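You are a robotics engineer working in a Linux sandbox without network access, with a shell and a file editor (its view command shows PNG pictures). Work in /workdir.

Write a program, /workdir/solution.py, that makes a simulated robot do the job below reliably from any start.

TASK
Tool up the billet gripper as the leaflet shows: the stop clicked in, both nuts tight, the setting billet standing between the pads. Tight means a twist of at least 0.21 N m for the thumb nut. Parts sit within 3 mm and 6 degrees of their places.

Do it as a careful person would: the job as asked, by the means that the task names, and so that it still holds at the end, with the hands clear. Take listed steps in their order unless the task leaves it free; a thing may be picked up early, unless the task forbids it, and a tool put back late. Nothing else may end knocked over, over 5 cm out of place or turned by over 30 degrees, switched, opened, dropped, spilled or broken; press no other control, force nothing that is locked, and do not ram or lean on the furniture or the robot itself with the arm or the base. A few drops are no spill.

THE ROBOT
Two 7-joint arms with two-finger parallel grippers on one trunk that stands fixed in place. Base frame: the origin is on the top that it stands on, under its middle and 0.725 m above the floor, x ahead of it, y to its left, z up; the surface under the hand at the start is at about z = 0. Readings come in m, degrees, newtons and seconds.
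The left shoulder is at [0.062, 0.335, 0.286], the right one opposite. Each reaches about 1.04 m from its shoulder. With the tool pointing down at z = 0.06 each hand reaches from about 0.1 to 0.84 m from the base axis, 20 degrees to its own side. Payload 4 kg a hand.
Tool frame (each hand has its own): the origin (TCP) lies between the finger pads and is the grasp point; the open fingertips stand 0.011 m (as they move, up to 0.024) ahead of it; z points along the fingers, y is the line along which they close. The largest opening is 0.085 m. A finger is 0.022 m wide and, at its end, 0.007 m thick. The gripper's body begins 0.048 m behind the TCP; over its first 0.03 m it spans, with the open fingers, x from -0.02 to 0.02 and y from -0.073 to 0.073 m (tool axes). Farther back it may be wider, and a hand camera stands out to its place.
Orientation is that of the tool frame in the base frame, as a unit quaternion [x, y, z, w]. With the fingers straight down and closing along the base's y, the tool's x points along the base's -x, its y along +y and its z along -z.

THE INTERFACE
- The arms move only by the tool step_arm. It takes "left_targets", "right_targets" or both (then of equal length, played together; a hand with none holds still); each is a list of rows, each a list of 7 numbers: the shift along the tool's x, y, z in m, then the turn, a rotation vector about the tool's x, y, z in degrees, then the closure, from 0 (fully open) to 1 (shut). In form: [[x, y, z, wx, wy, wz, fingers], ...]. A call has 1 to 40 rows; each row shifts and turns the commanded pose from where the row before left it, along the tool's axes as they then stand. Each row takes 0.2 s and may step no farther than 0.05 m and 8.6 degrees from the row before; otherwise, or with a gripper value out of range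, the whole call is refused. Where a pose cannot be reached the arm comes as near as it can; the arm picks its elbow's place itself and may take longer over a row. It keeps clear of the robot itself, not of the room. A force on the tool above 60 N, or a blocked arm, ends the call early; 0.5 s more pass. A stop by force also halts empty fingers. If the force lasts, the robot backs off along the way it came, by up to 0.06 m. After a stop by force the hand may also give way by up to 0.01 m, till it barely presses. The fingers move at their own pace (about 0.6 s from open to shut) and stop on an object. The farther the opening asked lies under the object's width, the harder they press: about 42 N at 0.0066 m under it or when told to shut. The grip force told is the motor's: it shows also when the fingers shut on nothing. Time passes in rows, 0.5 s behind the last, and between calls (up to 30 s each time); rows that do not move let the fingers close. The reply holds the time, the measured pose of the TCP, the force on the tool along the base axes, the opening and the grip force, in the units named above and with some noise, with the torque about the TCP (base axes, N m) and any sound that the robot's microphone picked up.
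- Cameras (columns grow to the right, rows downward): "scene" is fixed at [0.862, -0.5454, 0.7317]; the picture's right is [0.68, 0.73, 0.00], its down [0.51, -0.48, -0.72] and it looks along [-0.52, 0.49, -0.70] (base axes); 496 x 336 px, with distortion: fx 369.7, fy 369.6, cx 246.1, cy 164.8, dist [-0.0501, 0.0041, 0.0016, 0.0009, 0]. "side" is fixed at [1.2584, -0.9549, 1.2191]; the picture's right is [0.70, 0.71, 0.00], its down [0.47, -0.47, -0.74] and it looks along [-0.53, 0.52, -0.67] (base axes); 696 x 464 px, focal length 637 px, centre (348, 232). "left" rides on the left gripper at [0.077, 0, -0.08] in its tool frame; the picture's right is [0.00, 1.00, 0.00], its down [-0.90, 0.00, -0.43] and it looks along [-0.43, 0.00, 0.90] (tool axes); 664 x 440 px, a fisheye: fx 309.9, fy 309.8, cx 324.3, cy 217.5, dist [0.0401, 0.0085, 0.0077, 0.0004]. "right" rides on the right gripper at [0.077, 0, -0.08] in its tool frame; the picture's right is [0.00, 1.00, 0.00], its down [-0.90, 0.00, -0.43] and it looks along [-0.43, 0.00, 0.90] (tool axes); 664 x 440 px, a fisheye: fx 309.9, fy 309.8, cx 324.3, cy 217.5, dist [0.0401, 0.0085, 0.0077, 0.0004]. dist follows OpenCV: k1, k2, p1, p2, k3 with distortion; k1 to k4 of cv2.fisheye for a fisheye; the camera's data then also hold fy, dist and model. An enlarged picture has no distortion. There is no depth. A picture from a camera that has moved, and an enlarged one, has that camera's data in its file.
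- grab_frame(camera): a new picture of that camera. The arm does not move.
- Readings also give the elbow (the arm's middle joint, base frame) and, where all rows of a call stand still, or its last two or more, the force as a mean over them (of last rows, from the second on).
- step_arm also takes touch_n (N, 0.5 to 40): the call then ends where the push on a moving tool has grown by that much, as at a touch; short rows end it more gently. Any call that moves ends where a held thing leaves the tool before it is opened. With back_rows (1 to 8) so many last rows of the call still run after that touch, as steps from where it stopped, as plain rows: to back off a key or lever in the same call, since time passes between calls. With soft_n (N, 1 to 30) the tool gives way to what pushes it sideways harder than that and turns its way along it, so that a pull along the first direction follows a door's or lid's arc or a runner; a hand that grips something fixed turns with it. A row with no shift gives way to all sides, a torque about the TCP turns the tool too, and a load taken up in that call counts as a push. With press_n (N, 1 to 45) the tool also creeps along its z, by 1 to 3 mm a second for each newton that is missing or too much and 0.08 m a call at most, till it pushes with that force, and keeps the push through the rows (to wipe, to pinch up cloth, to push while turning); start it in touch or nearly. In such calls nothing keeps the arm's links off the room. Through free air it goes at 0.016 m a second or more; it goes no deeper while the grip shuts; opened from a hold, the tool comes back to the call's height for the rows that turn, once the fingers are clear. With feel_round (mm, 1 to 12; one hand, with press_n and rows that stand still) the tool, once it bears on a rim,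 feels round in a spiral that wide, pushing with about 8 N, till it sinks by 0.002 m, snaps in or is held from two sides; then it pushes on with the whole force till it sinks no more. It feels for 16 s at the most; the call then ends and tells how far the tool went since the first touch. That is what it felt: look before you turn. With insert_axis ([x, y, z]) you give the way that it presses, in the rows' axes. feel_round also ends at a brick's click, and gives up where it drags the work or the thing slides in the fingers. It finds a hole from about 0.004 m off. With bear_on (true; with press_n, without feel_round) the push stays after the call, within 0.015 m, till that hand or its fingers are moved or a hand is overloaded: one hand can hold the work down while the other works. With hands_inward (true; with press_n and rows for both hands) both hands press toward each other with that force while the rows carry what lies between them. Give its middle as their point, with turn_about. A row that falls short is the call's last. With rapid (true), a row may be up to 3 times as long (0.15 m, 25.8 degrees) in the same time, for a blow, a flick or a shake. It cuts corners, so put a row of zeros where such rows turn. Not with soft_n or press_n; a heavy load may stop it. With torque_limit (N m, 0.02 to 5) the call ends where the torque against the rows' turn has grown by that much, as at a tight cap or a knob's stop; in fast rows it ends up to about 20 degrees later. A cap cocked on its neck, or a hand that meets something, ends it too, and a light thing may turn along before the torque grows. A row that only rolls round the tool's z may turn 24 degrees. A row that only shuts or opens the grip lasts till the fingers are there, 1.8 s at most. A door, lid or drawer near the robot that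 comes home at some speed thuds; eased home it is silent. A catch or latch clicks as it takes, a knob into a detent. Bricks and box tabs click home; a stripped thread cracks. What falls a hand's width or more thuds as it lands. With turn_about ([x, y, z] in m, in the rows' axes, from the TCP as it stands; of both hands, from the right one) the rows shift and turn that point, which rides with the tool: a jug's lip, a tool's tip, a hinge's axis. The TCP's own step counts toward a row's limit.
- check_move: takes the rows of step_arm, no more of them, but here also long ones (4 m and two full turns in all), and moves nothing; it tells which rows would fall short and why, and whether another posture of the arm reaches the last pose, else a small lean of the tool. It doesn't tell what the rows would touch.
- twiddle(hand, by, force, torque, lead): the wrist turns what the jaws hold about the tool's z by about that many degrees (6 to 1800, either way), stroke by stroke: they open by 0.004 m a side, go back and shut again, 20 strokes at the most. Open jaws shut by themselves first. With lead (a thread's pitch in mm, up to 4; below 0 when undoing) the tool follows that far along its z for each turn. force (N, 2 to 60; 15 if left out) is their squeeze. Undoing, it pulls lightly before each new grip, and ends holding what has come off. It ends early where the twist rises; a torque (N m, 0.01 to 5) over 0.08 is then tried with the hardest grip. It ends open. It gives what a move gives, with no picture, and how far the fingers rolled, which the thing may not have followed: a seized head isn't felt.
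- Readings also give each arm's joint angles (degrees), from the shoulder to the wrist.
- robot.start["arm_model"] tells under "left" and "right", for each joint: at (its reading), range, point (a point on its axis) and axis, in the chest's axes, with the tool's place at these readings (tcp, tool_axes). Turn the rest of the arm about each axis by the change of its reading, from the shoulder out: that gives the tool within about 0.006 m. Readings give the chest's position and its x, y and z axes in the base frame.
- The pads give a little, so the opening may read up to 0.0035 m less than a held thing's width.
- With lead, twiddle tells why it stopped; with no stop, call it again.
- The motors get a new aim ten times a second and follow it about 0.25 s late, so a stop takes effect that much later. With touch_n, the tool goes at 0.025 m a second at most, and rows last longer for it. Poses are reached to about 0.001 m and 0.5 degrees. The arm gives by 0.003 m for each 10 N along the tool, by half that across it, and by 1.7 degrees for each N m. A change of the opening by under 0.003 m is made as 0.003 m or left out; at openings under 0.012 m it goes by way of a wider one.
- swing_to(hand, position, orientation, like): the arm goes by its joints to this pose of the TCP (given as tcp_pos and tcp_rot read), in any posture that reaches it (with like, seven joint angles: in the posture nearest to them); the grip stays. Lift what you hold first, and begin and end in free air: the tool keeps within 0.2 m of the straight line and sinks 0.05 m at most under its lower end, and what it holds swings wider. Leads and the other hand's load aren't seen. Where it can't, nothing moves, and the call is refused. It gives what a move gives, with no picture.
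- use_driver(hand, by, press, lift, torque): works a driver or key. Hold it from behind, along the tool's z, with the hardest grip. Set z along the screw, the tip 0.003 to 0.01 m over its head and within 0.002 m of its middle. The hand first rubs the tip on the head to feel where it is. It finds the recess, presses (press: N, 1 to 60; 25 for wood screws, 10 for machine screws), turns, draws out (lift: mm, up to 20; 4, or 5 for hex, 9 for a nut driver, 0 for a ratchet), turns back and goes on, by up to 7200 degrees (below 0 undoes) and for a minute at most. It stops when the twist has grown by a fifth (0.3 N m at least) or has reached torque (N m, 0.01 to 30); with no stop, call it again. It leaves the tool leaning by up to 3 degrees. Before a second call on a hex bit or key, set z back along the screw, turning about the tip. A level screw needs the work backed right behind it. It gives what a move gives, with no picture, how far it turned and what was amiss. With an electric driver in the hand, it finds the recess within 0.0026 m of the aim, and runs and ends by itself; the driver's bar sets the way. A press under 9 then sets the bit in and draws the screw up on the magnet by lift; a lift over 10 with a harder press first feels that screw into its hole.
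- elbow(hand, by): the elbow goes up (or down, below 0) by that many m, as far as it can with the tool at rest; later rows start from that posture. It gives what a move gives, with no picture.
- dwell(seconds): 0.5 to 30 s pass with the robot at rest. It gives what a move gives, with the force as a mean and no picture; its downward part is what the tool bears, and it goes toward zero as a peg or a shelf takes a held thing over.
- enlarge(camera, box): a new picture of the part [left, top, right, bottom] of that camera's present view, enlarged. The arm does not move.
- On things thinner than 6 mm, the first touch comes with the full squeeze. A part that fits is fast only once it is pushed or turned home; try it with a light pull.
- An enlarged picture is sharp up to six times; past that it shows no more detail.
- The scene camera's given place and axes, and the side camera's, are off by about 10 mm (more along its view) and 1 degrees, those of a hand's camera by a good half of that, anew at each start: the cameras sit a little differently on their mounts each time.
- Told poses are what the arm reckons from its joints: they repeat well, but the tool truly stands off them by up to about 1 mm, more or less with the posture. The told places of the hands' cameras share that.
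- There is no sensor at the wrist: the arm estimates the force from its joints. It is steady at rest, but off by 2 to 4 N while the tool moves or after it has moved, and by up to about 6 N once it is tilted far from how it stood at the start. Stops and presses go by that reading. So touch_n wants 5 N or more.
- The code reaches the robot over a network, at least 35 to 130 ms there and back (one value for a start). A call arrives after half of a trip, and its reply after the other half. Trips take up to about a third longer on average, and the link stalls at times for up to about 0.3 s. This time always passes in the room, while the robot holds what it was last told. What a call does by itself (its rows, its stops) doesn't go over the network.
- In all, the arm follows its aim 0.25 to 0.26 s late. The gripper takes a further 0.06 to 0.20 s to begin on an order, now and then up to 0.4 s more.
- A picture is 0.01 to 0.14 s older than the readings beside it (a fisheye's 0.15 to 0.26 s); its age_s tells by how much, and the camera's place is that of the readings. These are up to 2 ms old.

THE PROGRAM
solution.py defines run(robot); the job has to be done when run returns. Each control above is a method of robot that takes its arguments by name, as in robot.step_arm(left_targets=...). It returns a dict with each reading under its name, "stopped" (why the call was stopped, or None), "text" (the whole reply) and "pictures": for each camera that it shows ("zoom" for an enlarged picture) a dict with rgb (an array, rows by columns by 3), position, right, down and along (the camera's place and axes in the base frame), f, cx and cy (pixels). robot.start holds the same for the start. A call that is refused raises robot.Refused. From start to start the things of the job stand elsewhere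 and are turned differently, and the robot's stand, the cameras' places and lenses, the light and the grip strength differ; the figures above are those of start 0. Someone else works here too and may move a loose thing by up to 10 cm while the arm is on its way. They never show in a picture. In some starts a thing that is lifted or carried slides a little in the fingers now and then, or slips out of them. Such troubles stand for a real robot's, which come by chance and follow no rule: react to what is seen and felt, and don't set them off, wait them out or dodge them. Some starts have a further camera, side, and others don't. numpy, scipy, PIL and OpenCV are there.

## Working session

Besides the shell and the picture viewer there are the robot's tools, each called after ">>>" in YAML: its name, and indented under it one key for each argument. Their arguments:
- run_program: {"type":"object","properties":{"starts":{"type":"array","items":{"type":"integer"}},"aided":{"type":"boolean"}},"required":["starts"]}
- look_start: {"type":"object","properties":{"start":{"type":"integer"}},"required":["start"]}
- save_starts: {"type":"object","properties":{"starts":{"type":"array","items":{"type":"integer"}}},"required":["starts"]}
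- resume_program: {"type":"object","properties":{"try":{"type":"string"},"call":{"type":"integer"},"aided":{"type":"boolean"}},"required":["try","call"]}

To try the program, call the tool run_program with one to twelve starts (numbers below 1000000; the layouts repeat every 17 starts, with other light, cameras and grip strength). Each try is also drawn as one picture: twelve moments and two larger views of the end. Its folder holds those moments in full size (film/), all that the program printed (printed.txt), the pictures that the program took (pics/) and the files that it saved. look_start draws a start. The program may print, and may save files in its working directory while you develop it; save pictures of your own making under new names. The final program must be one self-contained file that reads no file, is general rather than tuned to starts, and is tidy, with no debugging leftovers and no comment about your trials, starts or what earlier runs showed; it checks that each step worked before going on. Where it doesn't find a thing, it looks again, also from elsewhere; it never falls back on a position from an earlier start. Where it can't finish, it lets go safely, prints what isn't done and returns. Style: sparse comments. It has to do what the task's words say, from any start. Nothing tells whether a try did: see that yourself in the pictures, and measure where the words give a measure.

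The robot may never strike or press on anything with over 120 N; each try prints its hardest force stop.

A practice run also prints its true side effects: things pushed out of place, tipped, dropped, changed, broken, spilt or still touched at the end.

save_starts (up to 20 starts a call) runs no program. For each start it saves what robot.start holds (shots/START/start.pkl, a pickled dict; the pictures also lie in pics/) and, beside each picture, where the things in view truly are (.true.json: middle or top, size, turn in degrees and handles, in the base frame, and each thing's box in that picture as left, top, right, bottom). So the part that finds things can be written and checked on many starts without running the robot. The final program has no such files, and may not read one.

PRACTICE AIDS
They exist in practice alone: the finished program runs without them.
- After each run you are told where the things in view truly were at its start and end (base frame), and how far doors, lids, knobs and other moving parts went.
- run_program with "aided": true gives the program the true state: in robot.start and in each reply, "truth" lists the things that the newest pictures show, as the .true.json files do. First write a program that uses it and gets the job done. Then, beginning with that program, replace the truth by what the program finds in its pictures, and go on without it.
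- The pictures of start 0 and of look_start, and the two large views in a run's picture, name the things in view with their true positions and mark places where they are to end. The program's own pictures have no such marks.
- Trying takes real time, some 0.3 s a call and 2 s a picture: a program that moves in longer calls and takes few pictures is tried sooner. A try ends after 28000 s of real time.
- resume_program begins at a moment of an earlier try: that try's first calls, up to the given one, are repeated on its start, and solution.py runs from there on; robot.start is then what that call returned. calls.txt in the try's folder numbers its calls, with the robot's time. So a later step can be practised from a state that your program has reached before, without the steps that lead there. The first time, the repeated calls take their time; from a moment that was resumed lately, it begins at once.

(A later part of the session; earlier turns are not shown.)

```bash
cd /workdir && ls -la . src dev runs && cat src/a_geom.py src/b_parts.py
```

```text
.:
total 48
drwxr-xr-x  8 agent agent 4096 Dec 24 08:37 .
drwxr-xr-x 22 root  root  4096 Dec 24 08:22 ..
drwxr-xr-x  2 agent agent 4096 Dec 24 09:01 dev
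-rw-r--r--  1 agent agent  909 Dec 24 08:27 lay.py
drwxr-xr-x  2 agent agent 4096 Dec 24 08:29 pics
drwxr-xr-x 14 agent agent 4096 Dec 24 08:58 runs
drwxr-xr-x 19 agent agent 4096 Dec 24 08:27 shots
-rw-r--r--  1 agent agent 5411 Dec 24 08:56 solution.py
drwxr-xr-x  2 agent agent 4096 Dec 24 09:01 src
drwxr-xr-x  3 agent agent 4096 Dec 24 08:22 start0

dev:
total 84
drwxr-xr-x 2 agent agent  4096 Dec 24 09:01 .
drwxr-xr-x 8 agent agent  4096 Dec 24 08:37 ..
-rw-r--r-- 1 agent agent  1399 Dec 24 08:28 base.py
-rw-r--r-- 1 agent agent   445 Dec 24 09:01 build.py
-rw-r--r-- 1 agent agent  1016 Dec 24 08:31 cam0.py
-rw-r--r-- 1 agent agent   951 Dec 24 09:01 dbg.py
-rw-r--r-- 1 agent agent  4645 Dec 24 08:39 exp.py
-rw-r--r-- 1 agent agent  6195 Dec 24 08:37 geo.py
-rw-r--r-- 1 agent agent  1709 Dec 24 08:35 kin.py
-rw-r--r-- 1 agent agent   416 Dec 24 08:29 mont.py
-rw-r--r-- 1 agent agent 28905 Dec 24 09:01 sol.py
-rw-r--r-- 1 agent agent  1669 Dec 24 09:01 tsurvey.py

runs:
total 56
drwxr-xr-x 14 agent agent 4096 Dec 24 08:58 .
drwxr-xr-x  8 agent agent 4096 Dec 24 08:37 ..
drwxr-xr-x  4 agent agent 4096 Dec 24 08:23 001_start0
drwxr-xr-x  4 agent agent 4096 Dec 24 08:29 003_start0
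drwxr-xr-x  4 agent agent 4096 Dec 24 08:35 004_start1
drwxr-xr-x  4 agent agent 4096 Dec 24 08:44 005_start1
drwxr-xr-x  4 agent agent 4096 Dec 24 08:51 006_start1
drwxr-xr-x  4 agent agent 4096 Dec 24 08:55 007_start1
drwxr-xr-x  4 agent agent 4096 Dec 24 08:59 008_start17
drwxr-xr-x  4 agent agent 4096 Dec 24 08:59 008_start19
drwxr-xr-x  4 agent agent 4096 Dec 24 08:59 008_start21
drwxr-xr-x  4 agent agent 4096 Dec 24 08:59 008_start22
drwxr-xr-x  4 agent agent 4096 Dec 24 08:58 008_start29
drwxr-xr-x  4 agent agent 4096 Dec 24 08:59 008_start33

src:
total 44
drwxr-xr-x 2 agent agent  4096 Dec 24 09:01 .
drwxr-xr-x 8 agent agent  4096 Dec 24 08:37 ..
-rw-r--r-- 1 agent agent  5222 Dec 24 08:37 a_geom.py
-rw-r--r-- 1 agent agent  6010 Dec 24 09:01 b_parts.py
-rw-r--r-- 1 agent agent 16722 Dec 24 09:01 c_vision.py
"""Tools up the billet gripper: end stop, fingers, thumb nuts, jaw pads and setting billet."""
from dataclasses import dataclass
from functools import lru_cache
from itertools import product

import cv2
import numpy as np
from scipy.optimize import least_squares
from scipy.spatial import ConvexHull
from scipy.spatial.transform import Rotation

MM = 0.001
DEG = np.pi / 180
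UP = np.array([0.0, 0.0, 1.0])
norm = np.linalg.norm


# ---------------------------------------------------------------- poses

def pose(position=(0, 0, 0), rotation=np.eye(3)):
    T = np.eye(4)
    T[:3, :3], T[:3, 3] = rotation, position
    return T


def turn(axis, degrees):
    i, j = {'x': (1, 2), 'y': (2, 0), 'z': (0, 1)}[axis]
    T = np.eye(4)
    T[i, i] = T[j, j] = np.cos(degrees * DEG)
    T[j, i] = np.sin(degrees * DEG)
    T[i, j] = -T[j, i]
    return T


def inv(T):
    return pose(-T[:3, :3].T @ T[:3, 3], T[:3, :3].T)


def apply(T, points):
    return points @ T[:3, :3].T + T[:3, 3]


def shifted(T, shift):
    return pose(T[:3, 3] + shift, T[:3, :3])


def nudged(T, step):
    return pose(T[:3, 3] + step[:3], Rotation.from_rotvec(step[3:]).as_matrix() @ T[:3, :3])


def offset(A, B):
    """The shift and the turn, in base axes, that lead from pose A to pose B."""
    return np.r_[B[:3, 3] - A[:3, 3], Rotation.from_matrix(B[:3, :3] @ A[:3, :3].T).as_rotvec()]


def apart(A, B):
    step = offset(A, B)
    return norm(step[:3]), norm(step[3:]) / DEG


def spread(millimetres, degrees):
    return np.r_[np.ones(3) * millimetres * MM, np.ones(3) * degrees * DEG]


def unit(v):
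    return v / np.maximum(norm(v, axis=-1, keepdims=True), 1e-12)


# ---------------------------------------------------------------- shapes

def box(x0, x1, y0, y1, z0, z1):
    return np.array(list(product((x0, x1), (y0, y1), (z0, z1)))) * MM


def lathe(profile, x=0, y=0, sides=32):
    angles = np.arange(sides) * 2 * np.pi / sides
    return np.array([(x + r * np.cos(a), y + r * np.sin(a), z) for r, z in profile for a in angles]) * MM


def rounded_bar(core, profile):
    angles = np.radians([(90 * k + 45, 90 * k + a) for k in range(4) for a in np.linspace(0, 90, 5)])
    return np.array([(core * np.sign(np.cos(c)) + r * np.cos(a), core * np.sign(np.sin(c)) + r * np.sin(a), z)
                     for r, z in profile for c, a in angles]) * MM


class Shape:
    """A union of convex solids, with sample points along its edges and round its holes."""

    def __init__(self, solids, holes=(), spacing=1.5 * MM):
        self.solids = solids
        self.corners = np.vstack(solids)
        self.radius = norm(self.corners, axis=1).max()
        hulls = [ConvexHull(solid) for solid in solids]
        planes = [np.unique(hull.equations.round(7), axis=0) for hull in hulls]
        self.planes = np.vstack(planes)
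        self.first = np.cumsum([0] + [len(p) for p in planes[:-1]])
        edges = [(*hull.points[np.delete(hull.simplices[f], k)], hull.equations[f, :3], hull.equations[g, :3])
                 for hull in hulls for (f, k), g in np.ndenumerate(hull.neighbors)
                 if f < g and hull.equations[f, :3] @ hull.equations[g, :3] < 0.9999]
        samples = self._sample(edges, spacing)
        samples = samples[~self._seams(samples)]
        rims = [(a, b, UP, -UP) for rim in holes for a, b in zip(rim, np.roll(rim, 1, axis=0))]
        if rims:
            samples = np.concatenate([samples, self._sample(rims, spacing)])
        self.points, self.tangents, self.left, self.right = samples.transpose(1, 0, 2)
        self.sharp = (self.left * self.right).sum(1) < 0.85

    @staticmethod
    def _sample(edges, spacing):
        samples = []
        for a, b, left, right in edges:
            n = max(1, round(norm(b - a) / spacing))
            samples += [(a + (b - a) * (i + 0.5) / n, unit(b - a), left, right) for i in range(n)]
        return np.array(samples)

    def _seams(self, samples):
        points, tangents, left, right = samples.transpose(1, 0, 2)
        across = np.cross(tangents, left)
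        filled = sum(self.distance(points + 0.05 * MM * (np.cos(a) * left + np.sin(a) * across)) < 0
                     for a in np.radians(np.arange(15, 360, 30)))
        return np.where((left * right).sum(1) < 0.85, filled % 6 == 0, filled > 6)

    def distance(self, points):
        heights = points @ self.planes[:, :3].T + self.planes[:, 3]
        return np.maximum.reduceat(heights, self.first, axis=1).min(1)

    def hides(self, eye, points, grown=-0.02 * MM):
        at_eye = self.planes[:, :3] @ eye + self.planes[:, 3] - grown
        rate = (points - eye) @ self.planes[:, :3].T
        rate[np.abs(rate) < 1e-12] = 1e-12
        crossing = -at_eye / rate
        enters = np.maximum.reduceat(np.where(rate < 0, crossing, 0), self.first, axis=1)
        leaves = np.minimum.reduceat(np.where(rate > 0, crossing, 1), self.first, axis=1)
        return (enters < leaves).any(1)

    def edges_seen(self, eye):
        sight = eye - self.points
        left, right = (sight * self.left).sum(1) > 0, (sight * self.right).sum(1) > 0
        index = np.flatnonzero(np.where(self.sharp, left | right, left != right))
        return index[~self.hides(eye, self.points[index])]


# ---------------------------------------------------------------- the things of the job (mm)

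@dataclass(eq=False)
class Kind:
    name: str
    colour: str
    shape: Shape
    bulk: Shape
    middle: float = 0.0           # height at which its colour is looked for
    period: float = 360           # turn about its own axis after which it looks the same; 0 if round
    reversible: bool = False      # looks the same upside down
    downs: tuple = ((0, 0, -1),)  # sides it can rest on, from upright to the most awkward
    holds: tuple = ()             # (middle, closing axis, width, depth of the fingertips, fit to mount with)

    def rest(self, index):
        R = Rotation.align_vectors([-UP], [self.downs[index]])[0].as_matrix()
        corners = self.shape.corners @ R.T
        low, high = corners.min(0), corners.max(0)
        return pose(-np.r_[(low + high)[:2] / 2, low[2]], R)

    def twins(self):
        spins = [turn('z', a) for a in range(0, 360, self.period or 30)]
        flip = pose(UP * self.shape.corners[:, 2].max()) @ turn('x', 180)
        return spins + [S @ flip for S in spins if self.reversible]


@dataclass(eq=False)
class Thing:
    kind: Kind
    T: np.ndarray = None
    mounted: bool = False

    @property
    def centre(self):
        corners = self.kind.bulk.corners
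        return apply(self.T, (corners.min(0) + corners.max(0)) / 2)


SIDES = (1, -1)
X, Y, Z = (1, 0, 0), (0, 1, 0), (0, 0, 1)
ROUND = [(np.cos(a), np.sin(a), 0) for a in np.radians(np.arange(0, 180, 30))]

BODY = Kind(
    'gripper body', 'grey',
    Shape([box(-105, 105, -30, 30, 11.6, 55.2), lathe([(55, 0), (55, 10), (53, 12)], sides=48)]
          + [box(26.25 * s, 101.85 * s, -19.8, 19.8, 54, 65) for s in SIDES]
          + [lathe([(4, 60), (4, 90.3), (3, 91.3)], 85 * s, sides=16) for s in SIDES]
          + [lathe([(2.85, 60), (2.85, 73.4), (1.85, 74.4)], 58 * s, sides=16) for s in SIDES],
          [lathe([(8.45, 55.2)])]),
    Shape([box(-105, 105, -30, 30, 11, 55), lathe([(56, 0), (56, 15)], sides=12)]
          + [box(26 * s, 102 * s, -20, 20, 54, 65) for s in SIDES]
          + [box(81 * s, 89 * s, -4, 4, 60, 91) for s in SIDES]
          + [box(64 * s, 77 * s, -43, 43, 22, 38) for s in SIDES]),
    middle=0.05, period=180)
LEAFLET = Kind(
    'leaflet', 'grey',
    Shape([np.vstack([box(-210, 210, -96.5, -95, 0, 0.1), box(-210, 210, 44, 45.5, 264, 264.1)])], spacing=6 * MM),
    Shape([np.vstack([box(-211, 211, -98, 97, 0, 1), box(-211, 211, 42, 48, 264, 266)])]))
FINGER = Kind(
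    'gripper finger', 'blue',
    Shape([box(-37.5, 37.5, -19, 19, 0, 11.8), box(17.6, 25.4, -19, 19, 0, 52)]
          + [box(17.6, 37.5, 11.5 * s, 19 * s, 0, 52) for s in SIDES]
          + [box(33.6, 37.5, 6.65 * s, 19 * s, 0, 52) for s in SIDES],
          [lathe([(4.65, 11.8)], -22.5), lathe([(3.43, 11.8)], 4.5)]),
    Shape([box(-37.5, 37.5, -19, 19, 0, 12), box(17.5, 37.5, -19, 19, 0, 52)]),
    middle=0.012, downs=((0, 0, -1), (1, 0, 0), (0, 1, 0), (0, -1, 0), (-40.2, 0, 55.1)),
    holds=(((25, 0, 36), Y, 38, 14, True), ((27.5, 0, 38), X, 20, 12, False), ((12, 0, 10), Y, 38, 6, False)))
PAD = Kind(
    'jaw pad', 'yellow',
    Shape([box(-7.75, -0.7, -22, 22, 0, 54), box(-7.75, 11.5, -6.07, 6.07, 0, 54), box(4.23, 11.5, -11.05, 11.05, 0, 54)]
          + [box(-11.5, -0.7, 17.57 * s, 22 * s, 0, 54) for s in SIDES]),
    Shape([box(-11.5, -0.7, -22, 22, 0, 54), box(-7.75, 11.5, -11, 11, 0, 54)]),
    middle=0.025, reversible=True, downs=((0, 0, -1), (-1, 0, 0), (1, 0, 0), (10.95, 12.2, 0)),
    holds=(((-5, 0, 40), Y, 44, 12, True), ((1.9, 0, 40), X, 19.3, 12, False), ((0, 0, 27), Z, 54, 8, False)))
BILLET = Kind(
    'setting billet', 'grey',
    Shape([rounded_bar(11.4, [(2.8, 0), (5.1, 2.3), (5.1, 77.7), (2.8, 80)])]),
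    Shape([box(-16.5, 16.5, -16.5, 16.5, 0, 80)]),
    middle=0.03, period=90, reversible=True, downs=((0, 0, -1), (1, 0, 0)),
    holds=tuple(((0, 0, z), axis, 33, depth, fit) for z, depth, fit in ((66, 14, True), (50, 10, False)) for axis in (X, Y)))
STOP = Kind(
    'end stop', 'grey',
    Shape([lathe([(12.1, 12), (12.1, 29), (11.1, 30)]), lathe([(7.3, 0), (7.3, 20)])]),
    Shape([lathe([(12.3, 12), (12.3, 30)], sides=12), lathe([(8, 0), (8, 20)], sides=8)]),
    middle=0.022, period=0, downs=((0, 0, -1), (1, 0, 0), (0, 0, 1)),
    holds=tuple(((0, 0, 22), axis, 24, 7, True) for axis in ROUND))
NUT = Kind(
    'thumb nut', 'grey',
    Shape([lathe([(14.6, 4.9), (14.6, 17)]), lathe([(9.15, 0), (9.15, 10)])], [lathe([(4.33, 17)]), lathe([(4.33, 0)])]),
    Shape([lathe([(14.9, 5), (14.9, 17)], sides=12), lathe([(9.5, 0), (9.5, 10)], sides=8)]),
    middle=0.016, period=0, downs=((0, 0, -1), (1, 0, 0), (0, 0, 1)),
    holds=tuple(((0, 0, 11), axis, 29, 6, True) for axis in ROUND))
TRAY = Kind('scrap tray', 'red', None, Shape([box(-105, 105, -105, 105, 0, 32)]))
STAND = Kind('robot stand', 'grey', None, Shape(
    [lathe([(54, 0), (54, 80)], sides=12), box(-110, 68, -33, 33, 75, 110),
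     np.vstack([box(-25, 20, -20, 20, 100, 101), box(-265, -220, -20, 20, 1000, 1001)])]
    + [lathe([(52, 0), (52, 340)], 60, 330 * s, sides=12) for s in SIDES]))


def fingertip(width):
    """How far the fingertips stand ahead of the TCP at this opening."""
    return np.sqrt(0.0575 ** 2 - (width / 2 - 0.0055) ** 2) - 0.033


@lru_cache(maxsize=None)
def jaws_shape(millimetres):
    h, t = millimetres / 2, fingertip(millimetres * MM) / MM
    solids = [box(-20, 20, -42, 42, -98, -48)]
    for s in SIDES:
        links = [(h, t - 38), (h + 14, t - 38), (h + 32, t - 45), (66 + h / 4, -68), (66 + h / 4, -95), (8, -80)]
        solids += [box(-11, 11, s * h, s * (h + 7), t - 38, t), box(-8, 8, s * h, s * (h + 13), t - 40, t - 6),
                   np.array([(19.5 * x, s * y, z) for x in SIDES for y, z in links]) * MM]
    return Shape(solids, spacing=5 * MM)


WRIST = Shape([lathe([(41, -98), (41, -310)], sides=8), box(58, 102, -19, 19, -122, -66),
               box(30, 86, -47, 47, -176, -138)], spacing=10 * MM)
```

```bash
cd /workdir && cat src/c_vision.py
```

```text
# ---------------------------------------------------------------- seeing

def ramp(value, low, high):
    return np.clip((value - low) / (high - low), 0, 1)


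def chroma(rgb):
    level = np.log(cv2.GaussianBlur(rgb.astype(np.float32), (0, 0), 0.8) + 15)
    return level[..., [0, 2]] - level[..., [1]]


def bench_tint(pictures):
    values = np.vstack([chroma(p['rgb'])[::4, ::4].reshape(-1, 2) for p in pictures])
    return np.median(values[(values.sum(1) < -0.17) & (np.abs(values).max(1) < 0.35)], axis=0)


def lookup(image, uv):
    uv = uv.astype(np.float32)
    return cv2.remap(image, uv[..., 0], uv[..., 1], cv2.INTER_LINEAR, borderMode=cv2.BORDER_REPLICATE)


@dataclass
class Lens:
    """What is learnt about the hand camera: how it sits off its told place, and its colour cast."""
    mount: np.ndarray
    tint: np.ndarray = None


class View:
    def __init__(self, picture, lens, tool, width):
        self.picture, self.lens = picture, lens
        axes = np.array([picture['right'], picture['down'], picture['along']]).T
        self.told = pose(picture['position'], Rotation.from_matrix(axes).as_matrix())
        self.jaws = (jaws_shape(round(width / MM)), tool)
        self.size = np.array(picture['rgb'].shape[1::-1])
        tones = cv2.GaussianBlur(np.sqrt(picture['rgb'].astype(np.float32) + 10), (0, 0), 0.8)
        self.tones = 3 * tones - 2 * tones.mean(2, keepdims=True)
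        self._colours = None

    @property
    def T(self):
        return self.told @ self.lens.mount

    @property
    def eye(self):
        return self.T[:3, 3]

    def colour(self, name):
        if self._colours is None:
            r, b = np.moveaxis(chroma(self.picture['rgb']) - self.lens.tint, 2, 0)
            maps = {'blue': ramp(b - r, 0.2, 0.4), 'yellow': ramp(-b, 0.12, 0.28) * ramp(r - b, 0.2, 0.3),
                    'red': ramp(r + b, 0.5, 0.7) * ramp(r, 0.4, 0.5)}
            rest = np.clip(1 - sum(maps.values()), 0, 1)
            maps['grey'] = rest * ramp(r + b, 0.08, 0.2)
            maps['bench'] = rest - maps['grey']
            self._colours = {key: value.astype(np.float32) for key, value in maps.items()}
        return self._colours[name]

    def project(self, points, told=False):
        p = self.picture
        local = apply(inv(self.told if told else self.T), points)
        if p.get('model') == 'fisheye':
            angle = np.arctan2(norm(local[..., :2], axis=-1, keepdims=True), local[..., 2:])
            flat = unit(local[..., :2]) * angle * np.polyval([*p['dist'][::-1], 1], angle ** 2)
        else:
            flat = local[..., :2] / np.maximum(local[..., 2:], 1e-4)
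        return flat * [p['f'], p.get('fy', p['f'])] + [p['cx'], p['cy']]

    def scale(self, point):
        return self.picture['f'] / norm(point - self.eye)

    def hidden(self, points, blockers, grown):
        flat, covered = points.reshape(-1, 3), np.zeros(points.size // 3, bool)
        rays = unit(flat - self.eye)
        for shape, T in blockers:
            near = norm(np.cross(rays, T[:3, 3] - self.eye), axis=1) < shape.radius + 2 * abs(grown)
            if near.any():
                covered[near] |= shape.hides(apply(inv(T), self.eye), apply(inv(T), flat[near]), grown)
        return covered.reshape(points.shape[:-1])

    def sees(self, points, blockers=(), grown=0.0):
        uv = self.project(points)
        inside = ((uv > 4) & (uv < self.size - 5)).all(-1) & (unit(points - self.eye) @ self.T[:3, 2] > 0.5)
        return inside & ~self.hidden(points, [self.jaws], 1.5 * MM) & ~self.hidden(points, blockers, grown)

    def evidence(self, colour, points, things):
        """+1 where a colour shows that no known thing explains, -1 where it is missing, 0 where unknown."""
        value = (2 * lookup(self.colour(colour), self.project(points)) - 1) * self.sees(points)
        ground = self.eye + (points - self.eye) * self.eye[2] / (self.eye[2] - points[..., 2:])
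        for thing in things:
            covered = self.hidden(ground, [(thing.kind.bulk, thing.T)], MM)
            value[covered] = np.clip(value[covered], -0.2, 0 if thing.kind.colour == colour or thing.kind is LEAFLET else 1)
        return value

    def edges_near(self, uv, normals, reach):
        """Offset and strength (0 to 1) of the likeliest picture edge along each normal."""
        steps = np.arange(-int(reach) - 4, int(reach) + 5)
        line = uv[:, None] + steps[:, None] * normals[:, None]
        along = normals[:, None, ::-1] * [1, -1]
        profile = sum(lookup(self.tones, line + k * along) for k in range(-2, 3)) / 5
        slope = norm(profile[:, 2:] - profile[:, :-2], axis=2)
        before, here, after = slope[:, :-2], slope[:, 1:-1], slope[:, 2:]
        strength = np.maximum(here - 0.25, 0) / (here + 0.25) * ((here > before) & (here >= after))
        best = np.arange(len(uv)), (strength * np.exp(-(steps[2:-2] / reach) ** 2)).argmax(1)
        fraction = (before - after)[best] / (2 * (before - 2 * here + after)[best] - 1e-9)
        return steps[2:-2][best[1]] + np.clip(fraction, -0.5, 0.5), np.minimum(2.5 * strength[best], 1)


def edge_errors(shape, T, view, reach, blockers):
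    """Visible edge points, the directions across them, how far the picture's edges lie off, and weights."""
    index = shape.edges_seen(apply(inv(T), view.eye))
    index = index[::1 + len(index) // 700]
    index = index[view.sees(apply(T, shape.points[index]), blockers, -0.3 * MM)]
    points, tangents = apply(T, shape.points[index]), shape.tangents[index] @ T[:3, :3].T
    across = np.cross(tangents, unit(points - view.eye))
    keep = norm(across, axis=1) > 0.3
    if keep.sum() < 12:
        return None
    points, tangents, across = points[keep], tangents[keep], unit(across[keep])
    uv = view.project(points)
    normals = unit(view.project(points + 1e-4 * tangents) - uv)[:, ::-1] * [1, -1]
    gain = ((view.project(points + 1e-4 * across) - uv) * normals).sum(1) / 1e-4
    found, strength = view.edges_near(uv, normals, max(1.5, reach * np.abs(gain).mean()))
    return points, across, found / gain, strength


def track(shape, T, views, reaches, doubt, frame=None, blockers=(), lens_doubt=None):
    """Fits a shape's edges to the pictures. doubt is how far T may be off, in the axes of frame.

    With lens_doubt the camera's mount is fitted too. Returns the pose and the share of edges found.
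    """
    frame = pose(T[:3, 3]) if frame is None else frame
    lens, start = views[0].lens, inv(frame) @ T
    mount, state, score = lens.mount, np.zeros(12), 0.0
    prior = np.diag(np.r_[doubt, spread(1e-4, 1e-4) if lens_doubt is None else lens_doubt] ** -2.0)
    for reach in np.array(reaches) * MM:
        rows = []
        for view in views:
            found = edge_errors(shape, T, view, reach, blockers)
            if found is not None:
                points, across, error, strength = found
                blocks = [s * np.c_[across @ F[:3, :3], np.cross(points - F[:3, 3], across) @ F[:3, :3]]
                          for s, F in ((1, frame), (-1, view.T))]
                grain = max(0.45 / view.scale(points.mean(0)), 0.1 * MM)
                rows.append(np.c_[blocks[0], blocks[1], error, strength, np.full(len(error), grain)])
        if not rows:
            return T, 0.0
        rows = np.vstack(rows)
        J, (error, strength, grain) = rows[:, :12], rows[:, 12:].T
        width, step = np.maximum(grain, reach / 3), np.zeros(12)
        for _ in range(5):
            weight = 0.3 * strength / (width ** 2 + (error - J @ step) ** 2)
            step = np.linalg.solve(J.T * weight @ J + prior, J.T @ (weight * error) - prior @ state)
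        state += step
        T = frame @ nudged(np.eye(4), state[:6]) @ start
        if lens_doubt is not None:
            lens.mount = mount @ nudged(np.eye(4), state[6:])
        score = float(np.mean(strength * (np.abs(error - J @ step) < 1.5 * grain + 0.15 * MM)))
    return T, score


def plane_grid(centre, half, cell, height):
    steps = np.arange(-round(half / cell), round(half / cell) + 1) * cell
    x, y = np.meshgrid(centre[0] + steps, centre[1] + steps)
    return np.stack([x, y, np.full(x.shape, height)], axis=2)


def peaks(values, count, gap):
    values, found = values.astype(np.float32), []
    for _ in range(count):
        row, column = np.unravel_index(values.argmax(), values.shape)
        found.append((values[row, column], row, column))
        cv2.circle(values, (int(column), int(row)), gap, -1e9, -1)
    return found


def match_rectangles(values, grid, rectangles, yaws, count):
    """The places and turns at which weighted rectangles (x0, x1, y0, y1, weight) fit a map best."""
    cell = grid[0, 1, 0] - grid[0, 0, 0]
    half = int(1.3 * np.abs(np.array(rectangles)[:, :4]).max() / cell)
    scores = []
    for yaw in yaws:
        x, y, _ = np.moveaxis(apply(turn('z', -yaw), plane_grid((0, 0), half * cell, cell, 0)), 2, 0)
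        template = np.zeros(x.shape, np.float32)
        for x0, x1, y0, y1, weight in rectangles:
            template[(x > x0) & (x < x1) & (y > y0) & (y < y1)] = weight
        scores.append(cv2.filter2D(values.astype(np.float32), -1, template, borderType=cv2.BORDER_CONSTANT))
    scores = np.array(scores)
    return [pose(grid[r, c] * [1, 1, 0]) @ turn('z', yaws[scores[:, r, c].argmax()])
            for _, r, c in peaks(scores.max(0), count, 8)]


def match_outline(kind, rest, views, near, radius, things):
    """Resting poses near a place whose outlines cover most of the kind's colour, best first."""
    cell, half = 1.5 * MM, 0.06
    height = near[2] + apply(rest, kind.bulk.corners)[:, 2].mean()
    grid = plane_grid(near, radius + half, cell, height)
    maps = [view.evidence(kind.colour, grid, things).astype(np.float32) for view in views]
    n, found = round(half / cell), []
    for yaw in range(0, max(1, kind.period) if abs(rest[2, 2]) > 0.99 else 360, 10):
        T, total = pose(near) @ turn('z', yaw) @ rest, 0
        for view, values in zip(views, maps):
            template = np.zeros((2 * n + 1, 2 * n + 1), np.float32)
            for solid in kind.shape.solids:
                rays = apply(T, solid) - view.eye
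                flat = (view.eye + rays * (height - view.eye[2]) / rays[:, 2:] - near)[:, :2] / cell + n
                cv2.fillConvexPoly(template, cv2.convexHull((16 * flat).astype(np.int32)), 1.0, shift=4)
            total = total + cv2.matchTemplate(values, template, cv2.TM_CCORR)
        value, row, column = peaks(total, 1, 1)[0]
        found.append((value, shifted(T, (grid[row + n, column + n] - near) * [1, 1, 0])))
    best = [f for i, f in enumerate(found) if f[0] >= max(found[i - 1][0], found[(i + 1) % len(found)][0])]
    return [T for _, T in sorted(best, key=lambda f: -f[0])[:3]]


def coloured_share(thing, views, blockers=()):
    """The share of a thing's visible inside that has its colour, or None if it is out of sight."""
    solid = thing.kind.bulk.solids[0]
    points = apply(thing.T, np.vstack([solid.mean(0) + k * (solid - solid.mean(0)) for k in (0.3, 0.55, 0.8)]))
    values = np.concatenate([lookup(v.colour(thing.kind.colour), v.project(points)[None])[0][v.sees(points, blockers, 2 * MM)]
                             for v in views])
    return values.mean() if len(values) > 0.6 * len(points) else None


ON_BENCH = np.array([20 * MM, 20 * MM, 0.5 * MM, 0.2 * DEG, 0.2 * DEG, 20 * DEG])


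class Bench:
    """Where everything stands, as far as the pictures tell."""

    def __init__(self):
        self.body, self.leaflet, self.tray = Thing(BODY), Thing(LEAFLET), Thing(TRAY)
        self.stand = Thing(STAND, np.eye(4))
        self.parts = [Thing(kind) for kind in (FINGER, FINGER, PAD, PAD, BILLET, STOP, NUT, NUT)]
        self.low, self.high = np.array([-0.1, -0.6]), np.array([1.1, 0.6])
        self.wall = None

    def things(self, *without):
        every = [self.stand, self.body, self.leaflet, self.tray] + self.parts
        return [t for t in every if t.T is not None and t not in without]

    def solids(self, *without):
        return [(t.kind.bulk, t.T) for t in self.things(*without)]

    @staticmethod
    def grid(height):
        return plane_grid((0.5, 0), 0.62, 5 * MM, height)

    def colour_maps(self, views, colour, height, things=()):
        grid = self.grid(height)
        return grid, np.array([view.evidence(colour, grid, things) for view in views])

    def find_body(self, views):
        """Finds the body and, with it, how the camera sits on its mount."""
        grid, maps = self.colour_maps(views, 'grey', BODY.middle)
        mean = maps.sum(0) / np.maximum(np.abs(maps).sum(0), 2)
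        guesses = match_rectangles(mean, grid, [(-0.135, 0.135, -0.065, 0.065, -0.6), (-0.105, 0.105, -0.033, 0.033, 1)],
                                   np.arange(0, 180, 4), 3)
        lens, best = views[0].lens, (0.0, None, np.eye(4))
        for guess, along in product(guesses, (0, 10, -10, 20, -20)):
            lens.mount = pose(UP * along * MM)
            T, score = track(BODY.shape, guess, views, (9, 7, 5, 4, 3, 2, 1.5), ON_BENCH, lens_doubt=spread(8, 0.7))
            log('body', along, T[:3, 3] / MM, score)  #dbg
            best = max(best, (score, T, lens.mount), key=lambda b: b[0])
            if score > 0.55:
                break
        lens.mount = best[2]
        self.body.T = best[1] if best[0] > 0.4 else None

    def find_surroundings(self, views):
        grid, maps = self.colour_maps(views, 'bench', 0)
        bare = cv2.morphologyEx((maps.max(0) > 0.5).astype(np.uint8), cv2.MORPH_OPEN, np.ones((3, 3), np.uint8))
        labels = cv2.connectedComponents(bare)[1]
        top = grid[labels == np.bincount(labels[bare > 0]).argmax()][:, :2]
        self.low, self.high = np.percentile(top, [0.2, 99.8], axis=0)
        on_top = ((grid[..., :2] >= self.low) & (grid[..., :2] <= self.high)).all(2)
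        covered = np.where(maps.max(0) > 0.5, -1, maps.min(0) < -0.5) * on_top
        guesses = match_rectangles(covered, grid, [(-0.25, 0.25, -0.14, -0.03, -1), (-0.21, 0.21, -0.097, 0.05, 1)],
                                   np.arange(0, 360, 3), 4)
        fits = [track(LEAFLET.shape, T, views, (16, 12, 8, 5, 3), ON_BENCH) for T in guesses]
        T, score = max(fits, key=lambda fit: fit[1])
        log('leaflet', T[:3, 3] / MM, [round(f[1], 2) for f in fits], self.low, self.high)  #dbg
        if score > 0.3:
            self.leaflet.T = T
            axis = np.abs(T[:2, 1]).argmax()
            self.wall = (axis, self.high[axis])
        grid, maps = self.colour_maps(views, 'red', 0.02)
        red = (maps.sum(0) > 0.9) & on_top
        if red.sum() > 300:
            self.tray.T = match_rectangles(np.sign(maps.sum(0)) * on_top, grid, [(-0.095, 0.095, -0.095, 0.095, 1)], [0], 1)[0]

    def identify(self, part, views, near, radius, rests=(0,)):
        """The best fitting resting pose of a part near a place, and its score."""
        kind, blockers = part.kind, self.solids(part)
        spot = (near + UP * kind.middle)[None]
        views = sorted((v for v in views if v.sees(spot, blockers)[0]), key=lambda v: -v.scale(near))[:4]
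        best = (None, 0.0)
        for index in rests if views else ():
            for guess in match_outline(kind, kind.rest(index), views, near, radius, self.things(part)):
                T, score = track(kind.shape, guess, views, (4, 3, 2, 1.2, 0.7), ON_BENCH, blockers=blockers)
                score *= ramp(coloured_share(Thing(kind, T), views, blockers) or 0, 0.1, 0.5)
                best = max(best, (T, score), key=lambda b: b[1])
        return best

    def spots(self, kind, views):
        """Places on the bench where the kind's colour shows and no known thing stands."""
        grid, maps = self.colour_maps(views, kind.colour, kind.middle, self.things())
        mean = cv2.GaussianBlur(maps.sum(0) / (np.abs(maps).sum(0) + 0.5), (0, 0), 1.2)
        mean[((grid[..., :2] < self.low + 0.01) | (grid[..., :2] > self.high - 0.01)).any(2)] = -1
        return [grid[r, c] * [1, 1, 0] for value, r, c in peaks(mean, 12, 9) if value > 0.15]

    def find_parts(self, views):
        for kind in dict.fromkeys(p.kind for p in self.parts if p.T is None):
            missing = [p for p in self.parts if p.kind is kind and p.T is None]
            fits = [self.identify(missing[0], views, spot, 0.03) for spot in self.spots(kind, views)]
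            log(kind.name, [(T[:2, 3].round(3).tolist(), round(float(s), 2)) for T, s in fits if T is not None])  #dbg
            for T, score in sorted(fits, key=lambda fit: -fit[1]):
                if missing and score > 0.45 and all(norm(t.centre - Thing(kind, T).centre) > 0.025 for t in self.things()):
                    missing.pop().T = T
```

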